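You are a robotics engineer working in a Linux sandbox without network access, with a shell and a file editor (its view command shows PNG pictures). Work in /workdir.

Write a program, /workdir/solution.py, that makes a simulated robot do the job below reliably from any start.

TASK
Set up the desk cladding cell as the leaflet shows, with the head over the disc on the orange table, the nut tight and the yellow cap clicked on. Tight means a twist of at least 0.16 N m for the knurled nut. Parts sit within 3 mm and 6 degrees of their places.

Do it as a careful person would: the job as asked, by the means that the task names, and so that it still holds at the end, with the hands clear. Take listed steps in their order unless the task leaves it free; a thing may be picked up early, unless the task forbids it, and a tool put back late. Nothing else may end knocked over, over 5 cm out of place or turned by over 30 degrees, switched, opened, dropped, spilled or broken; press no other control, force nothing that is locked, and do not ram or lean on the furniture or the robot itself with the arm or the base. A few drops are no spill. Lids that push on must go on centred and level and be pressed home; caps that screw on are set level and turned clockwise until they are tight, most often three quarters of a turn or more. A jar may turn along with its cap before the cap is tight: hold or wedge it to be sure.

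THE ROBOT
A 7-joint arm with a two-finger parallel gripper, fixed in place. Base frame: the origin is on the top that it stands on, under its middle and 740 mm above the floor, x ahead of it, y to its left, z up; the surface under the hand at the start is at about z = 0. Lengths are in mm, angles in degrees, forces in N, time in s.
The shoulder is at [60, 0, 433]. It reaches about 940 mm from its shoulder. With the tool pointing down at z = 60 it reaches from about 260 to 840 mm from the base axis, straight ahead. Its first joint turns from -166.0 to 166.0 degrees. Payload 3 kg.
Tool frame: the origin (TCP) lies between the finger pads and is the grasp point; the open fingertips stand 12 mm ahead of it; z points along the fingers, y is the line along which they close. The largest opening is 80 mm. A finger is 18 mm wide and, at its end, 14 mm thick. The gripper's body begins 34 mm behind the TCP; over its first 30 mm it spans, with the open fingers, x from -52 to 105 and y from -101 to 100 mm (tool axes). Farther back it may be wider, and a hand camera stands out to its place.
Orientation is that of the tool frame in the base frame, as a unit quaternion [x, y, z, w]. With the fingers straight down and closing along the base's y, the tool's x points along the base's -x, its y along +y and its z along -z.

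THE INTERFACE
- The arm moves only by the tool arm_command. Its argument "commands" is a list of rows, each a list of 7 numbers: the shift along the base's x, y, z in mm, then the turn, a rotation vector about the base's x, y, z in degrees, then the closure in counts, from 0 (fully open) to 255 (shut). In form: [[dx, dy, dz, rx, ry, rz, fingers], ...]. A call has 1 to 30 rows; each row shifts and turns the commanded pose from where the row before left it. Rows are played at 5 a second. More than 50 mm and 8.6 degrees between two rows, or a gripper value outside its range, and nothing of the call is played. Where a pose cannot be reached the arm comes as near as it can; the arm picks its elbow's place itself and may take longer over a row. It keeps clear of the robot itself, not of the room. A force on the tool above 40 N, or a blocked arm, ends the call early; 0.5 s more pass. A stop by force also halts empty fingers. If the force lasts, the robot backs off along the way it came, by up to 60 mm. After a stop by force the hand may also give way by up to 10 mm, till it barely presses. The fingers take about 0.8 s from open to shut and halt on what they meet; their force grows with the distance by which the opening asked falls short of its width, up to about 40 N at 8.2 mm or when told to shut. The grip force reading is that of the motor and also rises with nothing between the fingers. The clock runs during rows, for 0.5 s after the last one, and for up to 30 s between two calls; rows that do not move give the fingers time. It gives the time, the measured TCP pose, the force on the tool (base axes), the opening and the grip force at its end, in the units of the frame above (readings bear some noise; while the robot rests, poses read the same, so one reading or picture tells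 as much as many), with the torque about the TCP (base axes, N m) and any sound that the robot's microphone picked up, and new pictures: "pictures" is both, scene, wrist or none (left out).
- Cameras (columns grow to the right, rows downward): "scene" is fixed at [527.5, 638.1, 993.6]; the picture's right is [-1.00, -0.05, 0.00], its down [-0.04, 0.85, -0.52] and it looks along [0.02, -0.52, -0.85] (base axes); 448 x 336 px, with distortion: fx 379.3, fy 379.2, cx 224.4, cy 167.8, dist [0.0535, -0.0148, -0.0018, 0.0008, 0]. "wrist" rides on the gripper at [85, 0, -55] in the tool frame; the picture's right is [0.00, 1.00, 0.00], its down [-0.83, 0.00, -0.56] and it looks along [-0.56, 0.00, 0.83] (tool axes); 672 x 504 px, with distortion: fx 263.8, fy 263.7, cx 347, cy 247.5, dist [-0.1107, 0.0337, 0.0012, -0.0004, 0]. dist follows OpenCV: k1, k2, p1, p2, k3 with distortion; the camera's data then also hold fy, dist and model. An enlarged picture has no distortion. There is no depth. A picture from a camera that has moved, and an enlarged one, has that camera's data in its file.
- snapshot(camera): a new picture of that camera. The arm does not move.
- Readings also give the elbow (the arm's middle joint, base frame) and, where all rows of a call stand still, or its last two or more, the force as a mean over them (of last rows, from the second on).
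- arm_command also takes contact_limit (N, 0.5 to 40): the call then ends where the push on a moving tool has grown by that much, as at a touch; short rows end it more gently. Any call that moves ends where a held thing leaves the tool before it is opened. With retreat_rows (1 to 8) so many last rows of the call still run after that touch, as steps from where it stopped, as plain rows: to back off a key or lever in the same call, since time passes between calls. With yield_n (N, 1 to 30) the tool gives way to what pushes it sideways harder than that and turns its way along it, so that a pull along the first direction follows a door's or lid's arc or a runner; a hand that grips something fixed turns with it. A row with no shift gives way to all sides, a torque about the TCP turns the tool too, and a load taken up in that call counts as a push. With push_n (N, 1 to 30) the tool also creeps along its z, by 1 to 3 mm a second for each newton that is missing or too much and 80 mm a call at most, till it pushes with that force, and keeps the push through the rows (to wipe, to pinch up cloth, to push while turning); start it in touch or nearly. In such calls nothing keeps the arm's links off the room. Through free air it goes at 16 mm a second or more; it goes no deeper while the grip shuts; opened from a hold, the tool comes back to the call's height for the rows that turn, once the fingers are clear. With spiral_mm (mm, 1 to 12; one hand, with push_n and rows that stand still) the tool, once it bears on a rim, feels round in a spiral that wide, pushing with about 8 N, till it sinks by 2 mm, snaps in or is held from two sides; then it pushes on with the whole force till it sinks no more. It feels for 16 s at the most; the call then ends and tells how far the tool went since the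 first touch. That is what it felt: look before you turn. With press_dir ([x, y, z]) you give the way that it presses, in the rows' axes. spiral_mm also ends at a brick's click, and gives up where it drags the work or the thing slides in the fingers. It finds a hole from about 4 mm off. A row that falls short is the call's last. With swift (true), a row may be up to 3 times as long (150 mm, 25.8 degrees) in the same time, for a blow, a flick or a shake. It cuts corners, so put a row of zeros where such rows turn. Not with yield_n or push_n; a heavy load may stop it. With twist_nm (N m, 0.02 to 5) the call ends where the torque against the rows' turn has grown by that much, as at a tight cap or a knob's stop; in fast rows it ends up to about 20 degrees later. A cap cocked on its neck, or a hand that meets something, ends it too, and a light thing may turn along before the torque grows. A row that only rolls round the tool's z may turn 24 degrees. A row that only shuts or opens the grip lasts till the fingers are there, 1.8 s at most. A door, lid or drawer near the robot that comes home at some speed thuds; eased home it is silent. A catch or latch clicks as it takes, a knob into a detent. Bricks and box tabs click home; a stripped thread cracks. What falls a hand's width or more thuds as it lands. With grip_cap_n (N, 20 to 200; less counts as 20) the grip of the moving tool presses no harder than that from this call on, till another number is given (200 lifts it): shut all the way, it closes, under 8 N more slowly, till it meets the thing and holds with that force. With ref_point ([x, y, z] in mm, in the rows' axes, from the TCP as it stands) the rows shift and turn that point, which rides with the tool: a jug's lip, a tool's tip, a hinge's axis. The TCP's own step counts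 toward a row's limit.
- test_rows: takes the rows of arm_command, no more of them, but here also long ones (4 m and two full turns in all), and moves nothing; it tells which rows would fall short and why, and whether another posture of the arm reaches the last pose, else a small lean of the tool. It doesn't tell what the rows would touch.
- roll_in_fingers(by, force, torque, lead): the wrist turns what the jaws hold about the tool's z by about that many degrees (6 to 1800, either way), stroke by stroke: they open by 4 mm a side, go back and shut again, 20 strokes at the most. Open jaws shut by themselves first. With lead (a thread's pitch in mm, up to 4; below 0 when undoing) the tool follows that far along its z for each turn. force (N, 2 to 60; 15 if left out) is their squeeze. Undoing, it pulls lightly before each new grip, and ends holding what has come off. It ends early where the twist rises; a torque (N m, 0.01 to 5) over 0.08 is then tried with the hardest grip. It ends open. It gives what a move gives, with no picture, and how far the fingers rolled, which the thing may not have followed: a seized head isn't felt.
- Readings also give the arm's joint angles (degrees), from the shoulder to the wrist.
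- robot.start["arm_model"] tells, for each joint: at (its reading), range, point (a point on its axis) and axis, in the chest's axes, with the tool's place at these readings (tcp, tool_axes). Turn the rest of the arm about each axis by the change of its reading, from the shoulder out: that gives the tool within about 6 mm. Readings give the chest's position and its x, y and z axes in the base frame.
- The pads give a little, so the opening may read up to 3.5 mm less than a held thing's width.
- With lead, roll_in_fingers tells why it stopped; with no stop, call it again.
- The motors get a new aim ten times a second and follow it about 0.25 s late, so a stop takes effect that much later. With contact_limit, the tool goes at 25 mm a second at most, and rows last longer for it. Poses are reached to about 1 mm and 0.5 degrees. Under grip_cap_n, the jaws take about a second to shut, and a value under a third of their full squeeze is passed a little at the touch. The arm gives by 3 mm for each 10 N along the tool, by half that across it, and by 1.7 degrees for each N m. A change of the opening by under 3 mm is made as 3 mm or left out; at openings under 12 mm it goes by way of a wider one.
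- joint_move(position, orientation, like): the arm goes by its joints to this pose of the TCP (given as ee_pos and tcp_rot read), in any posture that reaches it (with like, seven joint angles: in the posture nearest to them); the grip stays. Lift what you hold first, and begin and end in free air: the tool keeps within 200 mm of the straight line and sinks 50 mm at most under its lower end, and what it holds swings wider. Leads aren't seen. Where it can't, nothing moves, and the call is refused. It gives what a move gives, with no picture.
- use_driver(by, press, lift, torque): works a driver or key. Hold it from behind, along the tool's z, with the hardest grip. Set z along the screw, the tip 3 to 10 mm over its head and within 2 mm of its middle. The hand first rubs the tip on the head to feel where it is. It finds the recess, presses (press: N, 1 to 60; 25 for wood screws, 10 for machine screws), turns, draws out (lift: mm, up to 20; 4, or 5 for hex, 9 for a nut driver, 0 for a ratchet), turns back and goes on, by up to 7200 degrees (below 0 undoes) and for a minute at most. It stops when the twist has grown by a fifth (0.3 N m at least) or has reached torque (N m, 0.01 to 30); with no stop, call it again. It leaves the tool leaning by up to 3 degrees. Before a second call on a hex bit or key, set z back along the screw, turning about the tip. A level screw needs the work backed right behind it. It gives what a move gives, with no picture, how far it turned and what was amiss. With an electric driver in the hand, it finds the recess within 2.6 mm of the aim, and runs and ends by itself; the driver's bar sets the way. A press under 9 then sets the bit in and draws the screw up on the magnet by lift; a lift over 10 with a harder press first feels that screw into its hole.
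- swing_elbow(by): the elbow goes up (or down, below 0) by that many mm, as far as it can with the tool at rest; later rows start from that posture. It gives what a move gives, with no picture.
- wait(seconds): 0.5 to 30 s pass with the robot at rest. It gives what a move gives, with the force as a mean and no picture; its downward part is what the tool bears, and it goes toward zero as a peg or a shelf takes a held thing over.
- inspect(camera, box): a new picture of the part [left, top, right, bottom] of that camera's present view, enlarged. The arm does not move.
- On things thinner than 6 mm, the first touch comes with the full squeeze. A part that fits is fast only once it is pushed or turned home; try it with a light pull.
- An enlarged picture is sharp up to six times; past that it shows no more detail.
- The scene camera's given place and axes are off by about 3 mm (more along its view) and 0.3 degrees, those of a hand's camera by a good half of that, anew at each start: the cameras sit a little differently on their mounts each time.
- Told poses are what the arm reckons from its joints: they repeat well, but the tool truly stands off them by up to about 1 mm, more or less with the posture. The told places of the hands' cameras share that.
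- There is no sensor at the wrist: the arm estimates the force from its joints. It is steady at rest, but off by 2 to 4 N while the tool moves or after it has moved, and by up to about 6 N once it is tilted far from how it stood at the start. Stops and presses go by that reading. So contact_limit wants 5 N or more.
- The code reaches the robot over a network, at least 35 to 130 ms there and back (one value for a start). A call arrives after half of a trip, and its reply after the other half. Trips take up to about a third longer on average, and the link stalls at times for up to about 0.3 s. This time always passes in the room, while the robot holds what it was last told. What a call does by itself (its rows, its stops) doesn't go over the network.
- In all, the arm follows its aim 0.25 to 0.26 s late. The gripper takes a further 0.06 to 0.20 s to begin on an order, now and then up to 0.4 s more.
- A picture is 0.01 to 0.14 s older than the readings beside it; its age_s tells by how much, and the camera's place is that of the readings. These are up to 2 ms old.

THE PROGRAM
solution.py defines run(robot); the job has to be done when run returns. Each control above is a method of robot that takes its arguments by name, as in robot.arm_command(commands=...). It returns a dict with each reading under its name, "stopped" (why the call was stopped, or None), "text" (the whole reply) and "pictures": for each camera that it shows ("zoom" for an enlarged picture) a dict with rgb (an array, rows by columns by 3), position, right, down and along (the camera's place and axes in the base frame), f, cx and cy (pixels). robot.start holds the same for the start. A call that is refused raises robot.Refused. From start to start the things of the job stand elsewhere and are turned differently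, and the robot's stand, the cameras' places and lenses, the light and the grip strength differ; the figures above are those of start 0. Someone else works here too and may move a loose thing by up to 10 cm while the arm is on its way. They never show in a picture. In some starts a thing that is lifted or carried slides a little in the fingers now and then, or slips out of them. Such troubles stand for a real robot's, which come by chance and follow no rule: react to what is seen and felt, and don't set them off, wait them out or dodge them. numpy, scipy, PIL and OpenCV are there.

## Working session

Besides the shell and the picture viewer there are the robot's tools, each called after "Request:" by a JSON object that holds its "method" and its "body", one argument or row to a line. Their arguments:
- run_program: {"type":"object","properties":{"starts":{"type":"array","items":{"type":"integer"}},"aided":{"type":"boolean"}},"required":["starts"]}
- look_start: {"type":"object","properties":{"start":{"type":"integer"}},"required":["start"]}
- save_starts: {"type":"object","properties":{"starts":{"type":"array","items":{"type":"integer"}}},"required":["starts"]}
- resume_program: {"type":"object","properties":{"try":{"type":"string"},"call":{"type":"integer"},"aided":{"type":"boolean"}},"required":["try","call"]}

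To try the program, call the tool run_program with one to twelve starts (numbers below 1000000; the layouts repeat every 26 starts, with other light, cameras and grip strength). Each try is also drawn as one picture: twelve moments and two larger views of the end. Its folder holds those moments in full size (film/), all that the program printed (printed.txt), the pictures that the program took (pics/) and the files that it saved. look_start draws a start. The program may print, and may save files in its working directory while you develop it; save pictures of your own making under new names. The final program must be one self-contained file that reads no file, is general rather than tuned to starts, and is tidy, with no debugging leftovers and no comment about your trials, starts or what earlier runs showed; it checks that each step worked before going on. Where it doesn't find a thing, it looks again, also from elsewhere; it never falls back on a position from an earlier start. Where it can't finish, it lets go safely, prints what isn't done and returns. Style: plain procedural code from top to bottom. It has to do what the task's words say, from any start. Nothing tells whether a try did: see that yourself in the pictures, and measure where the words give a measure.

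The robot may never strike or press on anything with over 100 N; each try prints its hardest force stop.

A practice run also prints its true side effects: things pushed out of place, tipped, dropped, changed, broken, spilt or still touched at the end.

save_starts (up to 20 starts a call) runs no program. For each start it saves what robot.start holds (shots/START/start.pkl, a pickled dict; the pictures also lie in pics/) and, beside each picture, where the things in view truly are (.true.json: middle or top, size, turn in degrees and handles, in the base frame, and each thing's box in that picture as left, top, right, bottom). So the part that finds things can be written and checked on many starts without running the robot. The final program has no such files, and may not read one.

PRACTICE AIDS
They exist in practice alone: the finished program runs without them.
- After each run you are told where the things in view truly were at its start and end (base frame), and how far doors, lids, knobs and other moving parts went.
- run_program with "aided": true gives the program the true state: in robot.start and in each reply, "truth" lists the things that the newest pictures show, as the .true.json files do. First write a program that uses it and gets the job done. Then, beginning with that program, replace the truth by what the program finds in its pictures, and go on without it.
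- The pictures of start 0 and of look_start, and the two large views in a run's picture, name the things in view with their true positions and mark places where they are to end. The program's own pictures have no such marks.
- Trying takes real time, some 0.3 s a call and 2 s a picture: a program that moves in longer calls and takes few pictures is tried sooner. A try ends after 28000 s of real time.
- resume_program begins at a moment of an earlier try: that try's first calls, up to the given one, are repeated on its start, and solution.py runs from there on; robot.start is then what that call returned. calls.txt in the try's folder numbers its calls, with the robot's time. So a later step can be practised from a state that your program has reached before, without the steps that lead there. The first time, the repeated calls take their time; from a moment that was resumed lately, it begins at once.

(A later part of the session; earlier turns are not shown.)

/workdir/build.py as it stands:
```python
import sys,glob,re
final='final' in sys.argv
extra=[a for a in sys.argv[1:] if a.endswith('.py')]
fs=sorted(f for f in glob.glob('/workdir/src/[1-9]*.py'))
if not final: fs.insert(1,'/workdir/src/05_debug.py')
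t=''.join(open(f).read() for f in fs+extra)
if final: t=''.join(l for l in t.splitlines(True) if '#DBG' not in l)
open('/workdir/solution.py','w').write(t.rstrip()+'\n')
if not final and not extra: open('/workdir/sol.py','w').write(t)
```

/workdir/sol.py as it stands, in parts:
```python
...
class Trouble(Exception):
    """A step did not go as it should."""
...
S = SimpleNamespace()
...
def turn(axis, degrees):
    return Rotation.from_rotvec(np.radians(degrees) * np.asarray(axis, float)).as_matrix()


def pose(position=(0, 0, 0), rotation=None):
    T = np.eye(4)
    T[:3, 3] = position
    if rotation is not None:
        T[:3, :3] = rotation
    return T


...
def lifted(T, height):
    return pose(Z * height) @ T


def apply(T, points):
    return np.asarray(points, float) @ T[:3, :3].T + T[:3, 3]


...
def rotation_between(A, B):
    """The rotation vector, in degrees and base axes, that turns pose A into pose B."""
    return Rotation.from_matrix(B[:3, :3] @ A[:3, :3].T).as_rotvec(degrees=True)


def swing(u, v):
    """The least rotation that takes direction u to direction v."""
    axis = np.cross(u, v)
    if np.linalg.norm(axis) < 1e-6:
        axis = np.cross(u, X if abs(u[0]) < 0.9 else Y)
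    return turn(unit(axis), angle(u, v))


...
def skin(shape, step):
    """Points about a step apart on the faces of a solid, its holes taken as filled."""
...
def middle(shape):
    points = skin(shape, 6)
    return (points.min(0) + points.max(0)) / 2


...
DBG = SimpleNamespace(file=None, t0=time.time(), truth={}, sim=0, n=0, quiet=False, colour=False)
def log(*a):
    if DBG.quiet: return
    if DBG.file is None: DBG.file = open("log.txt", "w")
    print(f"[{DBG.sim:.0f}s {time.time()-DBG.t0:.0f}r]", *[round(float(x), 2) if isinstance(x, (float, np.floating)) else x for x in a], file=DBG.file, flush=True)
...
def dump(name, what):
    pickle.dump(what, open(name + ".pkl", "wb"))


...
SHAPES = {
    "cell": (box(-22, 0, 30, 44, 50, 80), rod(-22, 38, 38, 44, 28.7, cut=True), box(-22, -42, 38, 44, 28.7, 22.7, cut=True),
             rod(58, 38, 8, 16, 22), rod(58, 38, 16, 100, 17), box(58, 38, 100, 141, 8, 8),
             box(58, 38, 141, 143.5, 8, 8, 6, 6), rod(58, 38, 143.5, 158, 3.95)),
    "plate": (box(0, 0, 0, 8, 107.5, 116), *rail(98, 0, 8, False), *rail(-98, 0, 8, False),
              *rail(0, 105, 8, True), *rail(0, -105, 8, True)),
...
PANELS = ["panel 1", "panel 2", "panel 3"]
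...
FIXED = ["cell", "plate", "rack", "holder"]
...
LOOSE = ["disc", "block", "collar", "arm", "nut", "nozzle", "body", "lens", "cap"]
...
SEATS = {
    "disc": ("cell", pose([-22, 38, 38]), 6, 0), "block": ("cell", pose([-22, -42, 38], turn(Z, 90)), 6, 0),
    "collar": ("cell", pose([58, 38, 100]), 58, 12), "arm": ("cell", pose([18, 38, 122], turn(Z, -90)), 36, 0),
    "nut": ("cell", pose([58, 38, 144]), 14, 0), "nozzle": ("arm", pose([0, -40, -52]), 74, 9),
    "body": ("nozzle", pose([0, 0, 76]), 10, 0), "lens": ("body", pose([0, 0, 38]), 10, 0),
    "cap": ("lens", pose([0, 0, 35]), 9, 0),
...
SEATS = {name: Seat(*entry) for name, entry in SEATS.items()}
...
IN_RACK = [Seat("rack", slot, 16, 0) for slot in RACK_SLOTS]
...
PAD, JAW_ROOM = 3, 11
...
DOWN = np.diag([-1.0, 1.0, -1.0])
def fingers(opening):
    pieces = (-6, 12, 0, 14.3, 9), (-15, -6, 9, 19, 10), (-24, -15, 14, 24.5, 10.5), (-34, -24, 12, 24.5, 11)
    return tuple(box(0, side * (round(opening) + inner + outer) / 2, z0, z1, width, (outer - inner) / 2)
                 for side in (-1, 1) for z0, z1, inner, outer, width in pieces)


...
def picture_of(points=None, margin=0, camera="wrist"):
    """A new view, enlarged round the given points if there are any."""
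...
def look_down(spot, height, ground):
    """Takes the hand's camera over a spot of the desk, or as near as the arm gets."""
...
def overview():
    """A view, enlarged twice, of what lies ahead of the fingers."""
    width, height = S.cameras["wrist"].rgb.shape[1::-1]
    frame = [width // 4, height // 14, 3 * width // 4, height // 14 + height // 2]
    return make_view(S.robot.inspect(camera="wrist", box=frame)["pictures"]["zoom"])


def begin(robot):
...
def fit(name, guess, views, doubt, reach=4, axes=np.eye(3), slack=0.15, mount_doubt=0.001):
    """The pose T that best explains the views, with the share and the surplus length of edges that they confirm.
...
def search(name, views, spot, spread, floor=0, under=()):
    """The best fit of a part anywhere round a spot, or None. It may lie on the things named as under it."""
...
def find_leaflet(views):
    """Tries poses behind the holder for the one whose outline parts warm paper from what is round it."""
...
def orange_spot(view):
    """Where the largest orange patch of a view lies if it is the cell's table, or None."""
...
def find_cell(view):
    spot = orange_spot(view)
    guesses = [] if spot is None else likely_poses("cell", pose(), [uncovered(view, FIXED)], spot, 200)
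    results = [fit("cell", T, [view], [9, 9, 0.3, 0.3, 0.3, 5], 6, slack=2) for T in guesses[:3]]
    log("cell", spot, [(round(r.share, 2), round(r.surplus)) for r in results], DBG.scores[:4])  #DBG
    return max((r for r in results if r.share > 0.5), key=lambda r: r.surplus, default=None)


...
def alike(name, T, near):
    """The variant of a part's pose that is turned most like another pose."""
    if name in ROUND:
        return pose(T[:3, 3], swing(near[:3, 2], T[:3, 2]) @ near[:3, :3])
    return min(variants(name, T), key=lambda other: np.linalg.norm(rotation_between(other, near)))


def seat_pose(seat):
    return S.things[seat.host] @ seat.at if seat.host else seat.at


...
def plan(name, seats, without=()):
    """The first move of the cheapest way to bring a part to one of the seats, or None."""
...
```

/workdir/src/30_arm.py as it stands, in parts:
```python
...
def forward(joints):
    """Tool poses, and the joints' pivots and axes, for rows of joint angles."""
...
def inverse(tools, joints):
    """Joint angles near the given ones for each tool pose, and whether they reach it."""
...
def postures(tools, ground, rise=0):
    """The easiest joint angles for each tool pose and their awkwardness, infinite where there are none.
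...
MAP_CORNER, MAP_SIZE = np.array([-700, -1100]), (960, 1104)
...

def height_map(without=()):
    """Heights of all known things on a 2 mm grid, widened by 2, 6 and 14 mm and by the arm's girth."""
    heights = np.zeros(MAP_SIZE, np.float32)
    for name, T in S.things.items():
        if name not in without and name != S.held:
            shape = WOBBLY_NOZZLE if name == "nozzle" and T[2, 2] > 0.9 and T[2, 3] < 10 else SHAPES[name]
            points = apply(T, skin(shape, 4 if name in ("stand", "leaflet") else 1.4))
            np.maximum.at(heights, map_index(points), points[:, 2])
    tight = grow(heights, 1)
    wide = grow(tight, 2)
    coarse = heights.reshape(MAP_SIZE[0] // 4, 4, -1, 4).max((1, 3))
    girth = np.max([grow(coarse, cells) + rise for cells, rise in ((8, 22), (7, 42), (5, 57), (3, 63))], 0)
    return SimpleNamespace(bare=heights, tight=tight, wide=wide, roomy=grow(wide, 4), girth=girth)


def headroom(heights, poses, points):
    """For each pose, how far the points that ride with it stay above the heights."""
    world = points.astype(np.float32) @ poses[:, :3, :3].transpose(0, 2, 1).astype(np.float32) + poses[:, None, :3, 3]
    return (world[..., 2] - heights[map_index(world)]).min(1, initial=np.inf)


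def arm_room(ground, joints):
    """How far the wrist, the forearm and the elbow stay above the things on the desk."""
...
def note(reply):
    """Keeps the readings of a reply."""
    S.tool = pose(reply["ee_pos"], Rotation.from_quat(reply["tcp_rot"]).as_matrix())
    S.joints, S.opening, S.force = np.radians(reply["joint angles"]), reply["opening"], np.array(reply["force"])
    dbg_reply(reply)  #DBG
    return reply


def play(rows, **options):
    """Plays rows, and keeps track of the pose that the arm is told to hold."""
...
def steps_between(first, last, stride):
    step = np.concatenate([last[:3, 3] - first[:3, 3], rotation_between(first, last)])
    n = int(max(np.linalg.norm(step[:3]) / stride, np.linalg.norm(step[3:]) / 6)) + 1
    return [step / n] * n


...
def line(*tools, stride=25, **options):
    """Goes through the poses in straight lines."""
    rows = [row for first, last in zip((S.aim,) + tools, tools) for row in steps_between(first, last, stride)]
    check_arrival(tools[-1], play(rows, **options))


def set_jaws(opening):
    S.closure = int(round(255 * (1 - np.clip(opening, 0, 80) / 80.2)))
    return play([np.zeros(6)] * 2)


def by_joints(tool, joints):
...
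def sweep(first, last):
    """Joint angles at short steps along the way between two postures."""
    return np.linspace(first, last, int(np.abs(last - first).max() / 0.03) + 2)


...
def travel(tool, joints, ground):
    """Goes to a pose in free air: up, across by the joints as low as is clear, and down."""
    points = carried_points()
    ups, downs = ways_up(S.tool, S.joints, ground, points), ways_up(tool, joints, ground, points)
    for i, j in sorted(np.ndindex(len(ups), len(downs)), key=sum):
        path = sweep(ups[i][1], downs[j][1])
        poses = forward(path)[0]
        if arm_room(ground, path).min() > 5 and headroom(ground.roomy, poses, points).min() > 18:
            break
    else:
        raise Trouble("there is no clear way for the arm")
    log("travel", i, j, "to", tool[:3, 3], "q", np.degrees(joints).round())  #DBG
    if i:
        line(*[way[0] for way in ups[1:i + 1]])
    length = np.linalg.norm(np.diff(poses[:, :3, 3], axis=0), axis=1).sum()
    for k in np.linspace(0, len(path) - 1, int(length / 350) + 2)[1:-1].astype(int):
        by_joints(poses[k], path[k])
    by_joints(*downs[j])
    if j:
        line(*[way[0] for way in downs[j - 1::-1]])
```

View /workdir/tmp/m.png

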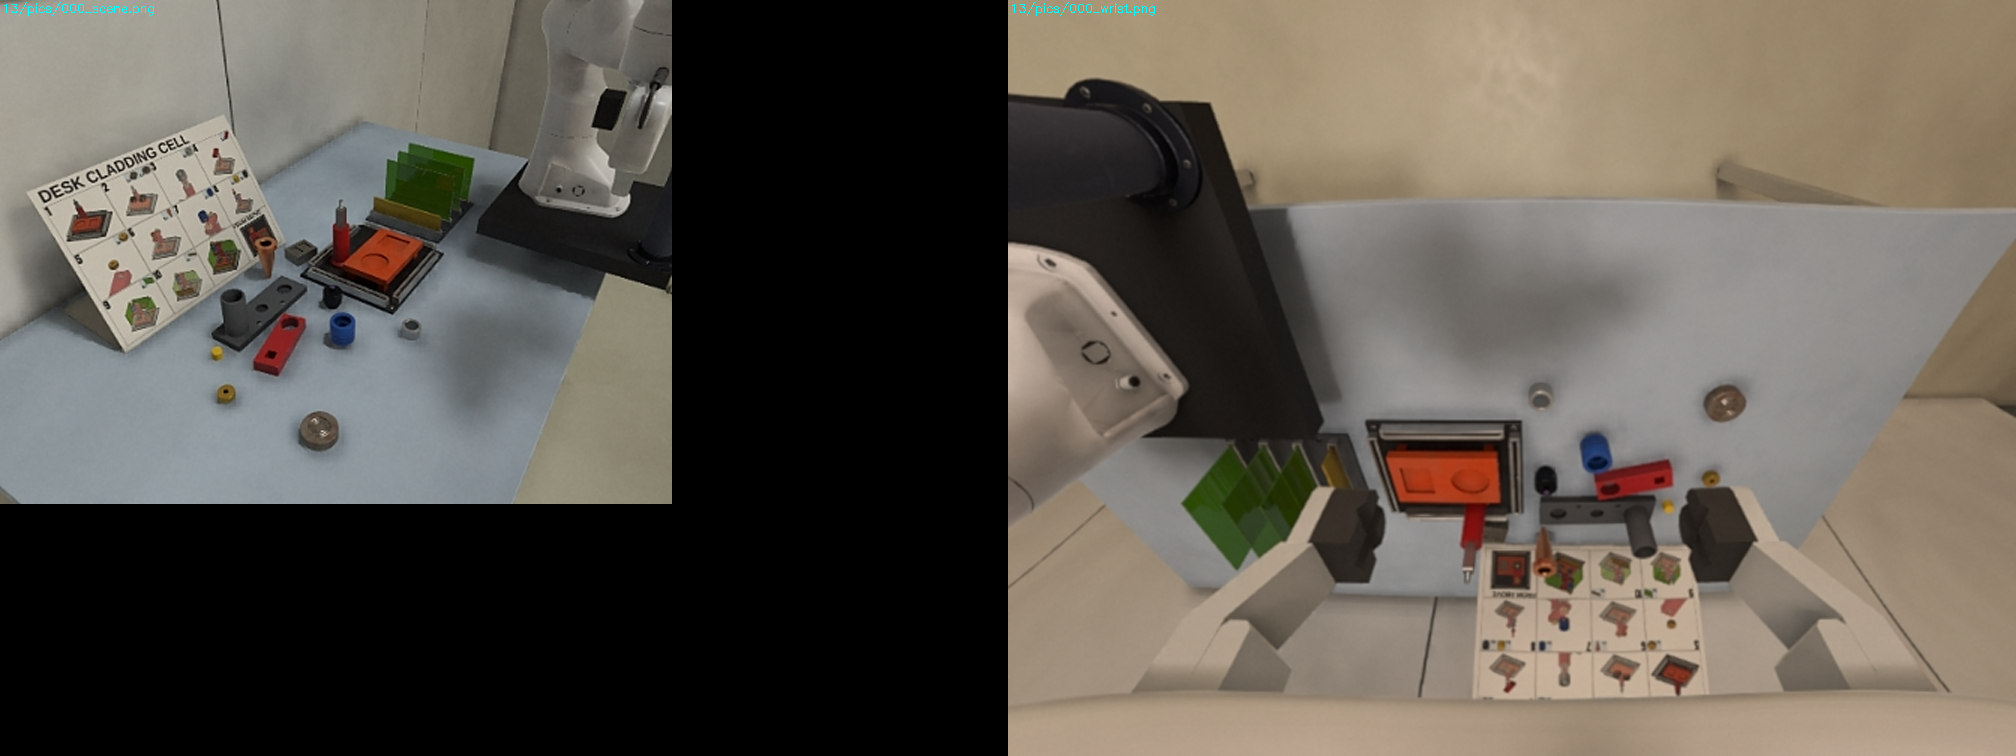

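```bash
cd /workdir && python3 - <<'EOF'
import re
p='src/30_arm.py'; t=open(p).read()
t=t.replace('''def height_map(without=()):
    """Heights of all known things on a 2 mm grid, widened by 2, 6 and 14 mm and by the arm's girth."""
    heights = np.zeros(MAP_SIZE, np.float32)''','''def height_map(without=(), floor=0):
    """Heights of all known things on a 2 mm grid, widened by 2, 6 and 14 mm and by the arm's girth."""
    heights = np.full(MAP_SIZE, floor, np.float32)''')
t=t.replace('''    for i, j in sorted(np.ndindex(len(ups), len(downs)), key=sum):
        path = sweep(ups[i][1], downs[j][1])
        poses = forward(path)[0]
        if arm_room(ground, path).min() > 5 and headroom(ground.roomy, poses, points).min() > 18:
            break
''','''    cramped = arm_room(ground, S.joints[None])[0] <= 5
    for i, j in sorted(np.ndindex(len(ups), len(downs)), key=sum):
        path = sweep(ups[i][1], downs[j][1])
        poses, clear = forward(path)[0], arm_room(ground, path) > 5
        if clear[clear[:12].argmax() * cramped:].all() and headroom(ground.roomy, poses, points).min() > 18:
            break
''')
open(p,'w').write(t)
EOF
cat > src/70_handling.py <<'EOF'


# ---------------------------------------------------------------- measuring close up

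def outline(name, T):
    return apply(T, skin(SHAPES[name], 12))


def update(name, T):
    """Notes a thing's pose. What is fixed to it or sits on it goes along."""
    change, group = T @ np.linalg.inv(S.things[name]), list(FIXED) if name in FIXED else [name]
    for other, seat in S.seated.items():
        group += [other] * (seat.host in group)
    for other in group:
        S.things[other] = change @ S.things[other]


def levelled(T, centre):
    """The pose set upright by a turn about a point."""
    return pose(centre, swing(T[:3, 2], Z)) @ pose(-centre) @ T


def measure_host(seat, views):
    """Refines the pose of the thing that a seat is on."""
    if seat.host:
        result = fit(seat.host, S.things[seat.host], views, [4, 4, 1.5, 0.3, 0.3, 2], 4)
        log("host", seat.host, "share", result.share, "moved", (result.T @ seat.at)[:3, 3] - seat_pose(seat)[:3, 3], rotation_between(S.things[seat.host], result.T))  #DBG
        if result.share < 0.35:
            raise Trouble(f"the {seat.host} is not where it was")
        update(seat.host, levelled(result.T, apply(result.T @ seat.at, Z * seat.depth)))


def measure_held(view):
    """Refines how the held part sits in the fingers."""
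    result = fit(S.held, view.tool @ S.in_hand, [view], [2, 0.3, 1.5, 0.3, 3, 0.3], 4, view.tool[:3, :3], 0.05)
    new = np.linalg.inv(view.tool) @ result.T  #DBG
    log("held", S.held, "share", result.share, "moved", apply(new, middle(SHAPES[S.held])) - apply(S.in_hand, middle(SHAPES[S.held])), rotation_between(S.in_hand, new))  #DBG
    S.in_hand = np.linalg.inv(view.tool) @ result.T
    view.in_front[S.held] = SHAPES[S.held], result.T


def measure_part(name, views):
    """Refines a part's pose and tells whether it is about where it was thought to be."""
    before = S.things[name]
    result = fit(name, before, views, [5, 5, 1.5, 1, 1, 3], 5)
    log("part", name, "share", result.share, "moved", apply(result.T, middle(SHAPES[name])) - apply(before, middle(SHAPES[name])), rotation_between(before, result.T))  #DBG
    if result.share > 0.4:
        update(name, alike(name, result.T, before))
    return result.share > 0.4


# ---------------------------------------------------------------- taking and putting

def joints_at(tool, joints):
    return inverse(tool[None], joints[None])[0][0]


def feel_down(tool, force):
    """Goes slowly to a pose till something pushes back; tells how far short it ended."""
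    play(steps_between(S.aim, tool, 1.5), contact_limit=force)
    return S.tool[2, 3] - tool[2, 3]


def take(move):
    name = move.name

    def tool(height):
        return lifted(alike(name, S.things[name], move.source.stand) @ move.hold, height)

    set_jaws(move.width + JAW_ROOM)
    travel(tool(70), joints_at(tool(70), move.source.joints), height_map())
    views = []
    for height in 30, 0:
        views.append(picture_of(outline(name, S.things[name]), 12))
        if not measure_part(name, views):
            raise Trouble(f"the {name} is not where it was")
        line(tool(height), contact_limit=9)
    set_jaws(0)
    log("grip", name, move.width, S.opening, S.force)  #DBG
    if not -4.5 < S.opening - move.width < 1.5:
        raise Trouble(f"the fingers did not get hold of the {name}")
    S.held, S.held_width = name, S.opening
    S.in_hand = np.linalg.inv(S.tool) @ S.things[name]
    S.in_hand[1, 3] = np.linalg.inv(move.hold)[1, 3]
    line(lifted(S.aim, move.source.seat.depth + 12), stride=12)
    S.seated.pop(name, None)


def let_go(rise):
    name, S.held = S.held, None
    S.things[name] = S.tool @ S.in_hand
    set_jaws(S.held_width + JAW_ROOM + 1)
    line(lifted(S.aim, rise), stride=15)


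def put(move):
    name, seat, drop = move.name, move.target.seat, move.target.drop

    def stand():
        return alike(name, seat_pose(seat), move.target.stand) if seat.host else move.target.stand

    def tool(height):
        return lifted(alike(name, stand(), move.target.stand @ np.linalg.inv(S.in_hand @ move.hold) if False else move.target.stand), height) @ np.linalg.inv(S.in_hand)

    travel(tool(seat.depth + 55), joints_at(tool(seat.depth + 55), move.target.joints), height_map())
    views = []
    for height in 10, 4:
        mouth = outline(name, lifted(stand(), seat.depth))
        views.append(picture_of(np.concatenate([outline(name, S.tool @ S.in_hand), mouth]), 22))
        measure_held(views[-1])
        measure_host(seat, views)
        line(tool(seat.depth + height), stride=12)
    line(tool(seat.depth + 4))
    log("off", S.tool[:3, 3] - S.aim[:3, 3], rotation_between(S.aim, S.tool))  #DBG
    short = feel_down(tool(drop - 1), 7)
    log("short", short, S.force)  #DBG
    if short > 3:
        play([np.zeros(6)] * 5, push_n=10, spiral_mm=3, press_dir=[0, 0, -1])
        log("after spiral", S.tool[:3, 3] - tool(0)[:3, 3])  #DBG
    if name == "nut":
        for _ in range(4):
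            log(note(S.robot.roll_in_fingers(by=1800, force=30, torque=0.3, lead=1.25))["text"])  #DBG
            break
        S.aim = S.tool
    if name == "cap":
        feel_down(tool(-8), 28)
    let_go(60)
    S.things[name] = stand()
    if seat.host:
        S.seated[name] = seat
    measure_part(name, [picture_of(outline(name, S.things[name]), 12)])
EOF
cat > src/80_job.py <<'EOF'


# ---------------------------------------------------------------- the job

def look_for_cell():
    ground = height_map(floor=270)
    spots = [orange_spot(view) for view in S.cameras.values()] + [np.array([550, y, 0]) for y in (0, 300, -300)]
    for spot in spots:
        if spot is not None:
            look_down(spot, 480, ground)
            found = find_cell(picture_of())
            if found:
                return levelled(found.T, found.T[:3, 3])
    raise Trouble("the cell is nowhere to be seen")


def calibrate_camera():
    """Looks at the cell from four sides; that tells how the camera sits on the hand, and where the cell is."""
    ground, cell = height_map(), S.things["cell"]
    tools = np.array([pose([*cell[:2, 3], 300], turn(Z, yaw) @ DOWN) for yaw in range(0, 360, 15)])
    joints, effort = postures(tools, ground)
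    first = np.argmin(effort + 3 * np.abs(joints[:, 6] + np.pi))
    travel(tools[first], joints[first], ground)
    views = []
    for quarter in range(4):
        if quarter:
            by_joints(S.tool @ pose(rotation=turn(Z, 90)), S.joints + np.eye(7)[6] * np.pi / 2)
        views.append(picture_of(outline("cell", cell)))
    result = fit("cell", cell, views, [20, 20, 0.3, 0.3, 0.3, 5], 12, mount_doubt=2.5)
    log("calibration", result.share, result.mount_error)  #DBG
    S.mount_error = result.mount_error
    update("cell", levelled(lifted(result.T, -result.T[2, 3]), result.T[:3, 3] * [1, 1, 0]))


def survey():
    cell = look_for_cell()
    S.things.update({name: cell for name in FIXED}, leaflet=cell @ pose([170, 320, 0], turn(Y, 27)))
    for name, seat in zip(["guard"] + PANELS, IN_RACK):
        S.things[name], S.seated[name] = seat_pose(seat), seat
    calibrate_camera()
    cell, ground, views = S.things["cell"], height_map(floor=100), []
    for x, y in (80, -20), (80, 200), (80, 420), (-170, 420), (-170, 200), (-170, -20):
        look_down(apply(cell, [x, y, 0]), 480, ground)
        views.append(overview())
    del S.things["leaflet"]
    S.things["leaflet"] = find_leaflet(views)
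    for name in "arm", "body", "nozzle", "cap", "nut", "lens", "disc", "block", "collar":
        found = search(name, views, apply(cell, [-20, 190, 0]), 432)
        if found:
            S.things[name] = found.T
    dump("things", S.things)  #DBG


def bring(name, seats):
    for _ in range(4):
        move = plan(name, seats)
        if not move:
            raise Trouble(f"there is no way to take the {name}")
        take(move)
        put(move)
        if any(move.target.seat is seat for seat in seats):
            return


def run(robot):
    begin(robot)
    try:
        survey()
        for name in LOOSE + PANELS[:2]:
            bring(name, [SEATS[name]])
        bring("guard", [IN_RACK[1]])
        for name in "panel 3", "guard":
            bring(name, [SEATS[name]])
    except Trouble as trouble:
        print("Not done:", trouble)
EOF
python3 build.py
```

```text
(no output)
```

Request:
{"method": "run_program", "body": {
  "starts": [0],
  "aided": true
}}

```text
start 0: the program ran to its end; ended at 454 s after 214 calls; force stops 1, the hardest at 40 N; side effects: none; picture: runs/009_start0/film.png
truly, at the start (base frame, mm): workpiece disc middle [571.0, 160.0, 9.0], turned 64.0 degrees; small die block middle [788.0, 310.0, 12.0], turned 57.0 degrees; height collar middle [670.0, -109.0, 11.0], turned 56.0 degrees; head arm middle [667.0, 284.0, 11.0], turned 40.0 degrees; powder nozzle middle [588.0, -25.0, 43.0], turned -173.0 degrees; head body middle [483.0, 335.0, 24.0], turned 131.0 degrees; lens barrel middle [663.0, 83.0, 26.0], turned -135.0 degrees; green screen panel middle [277.0, -182.0, 69.0], turned -45.0 degrees; green screen panel middle [238.0, -222.0, 69.0], turned -45.0 degrees; green screen panel middle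 [317.0, -143.0, 69.0], turned -45.0 degrees; gold spatter guard middle [356.0, -103.0, 32.0], turned -45.0 degrees; knurled nut middle [580.0, 247.0, 8.0], turned -36.0 degrees; yellow dust cap middle [367.0, 295.0, 8.0], turned 176.0 degrees
truly, at the end (base frame, mm): workpiece disc middle [479.0, 70.0, 47.0], turned 146.0 degrees; small die block middle [423.0, 13.0, 53.0], turned -135.0 degrees; head arm middle [506.0, 43.0, 132.0], turned -135.0 degrees; powder nozzle middle [479.0, 70.0, 110.0], turned 170.0 degrees; head body middle [477.0, 73.0, 167.0], turned 134.0 degrees; lens barrel middle [476.0, 74.0, 203.0], turned -146.0 degrees; green screen panel middle [277.0, -182.0, 69.0], turned -45.0 degrees; green screen panel middle [238.0, -222.0, 69.0], turned -45.0 degrees; green screen panel middle [317.0, -143.0, 69.0], turned -45.0 degrees; gold spatter guard middle [356.0, -103.0, 32.0], turned -45.0 degrees; knurled nut middle [535.0, 14.0, 156.0], turned 175.0 degrees; yellow dust cap middle [476.0, 74.0, 226.0], turned 115.0 degrees
Not done: the arm stopped 11 mm short: None
```

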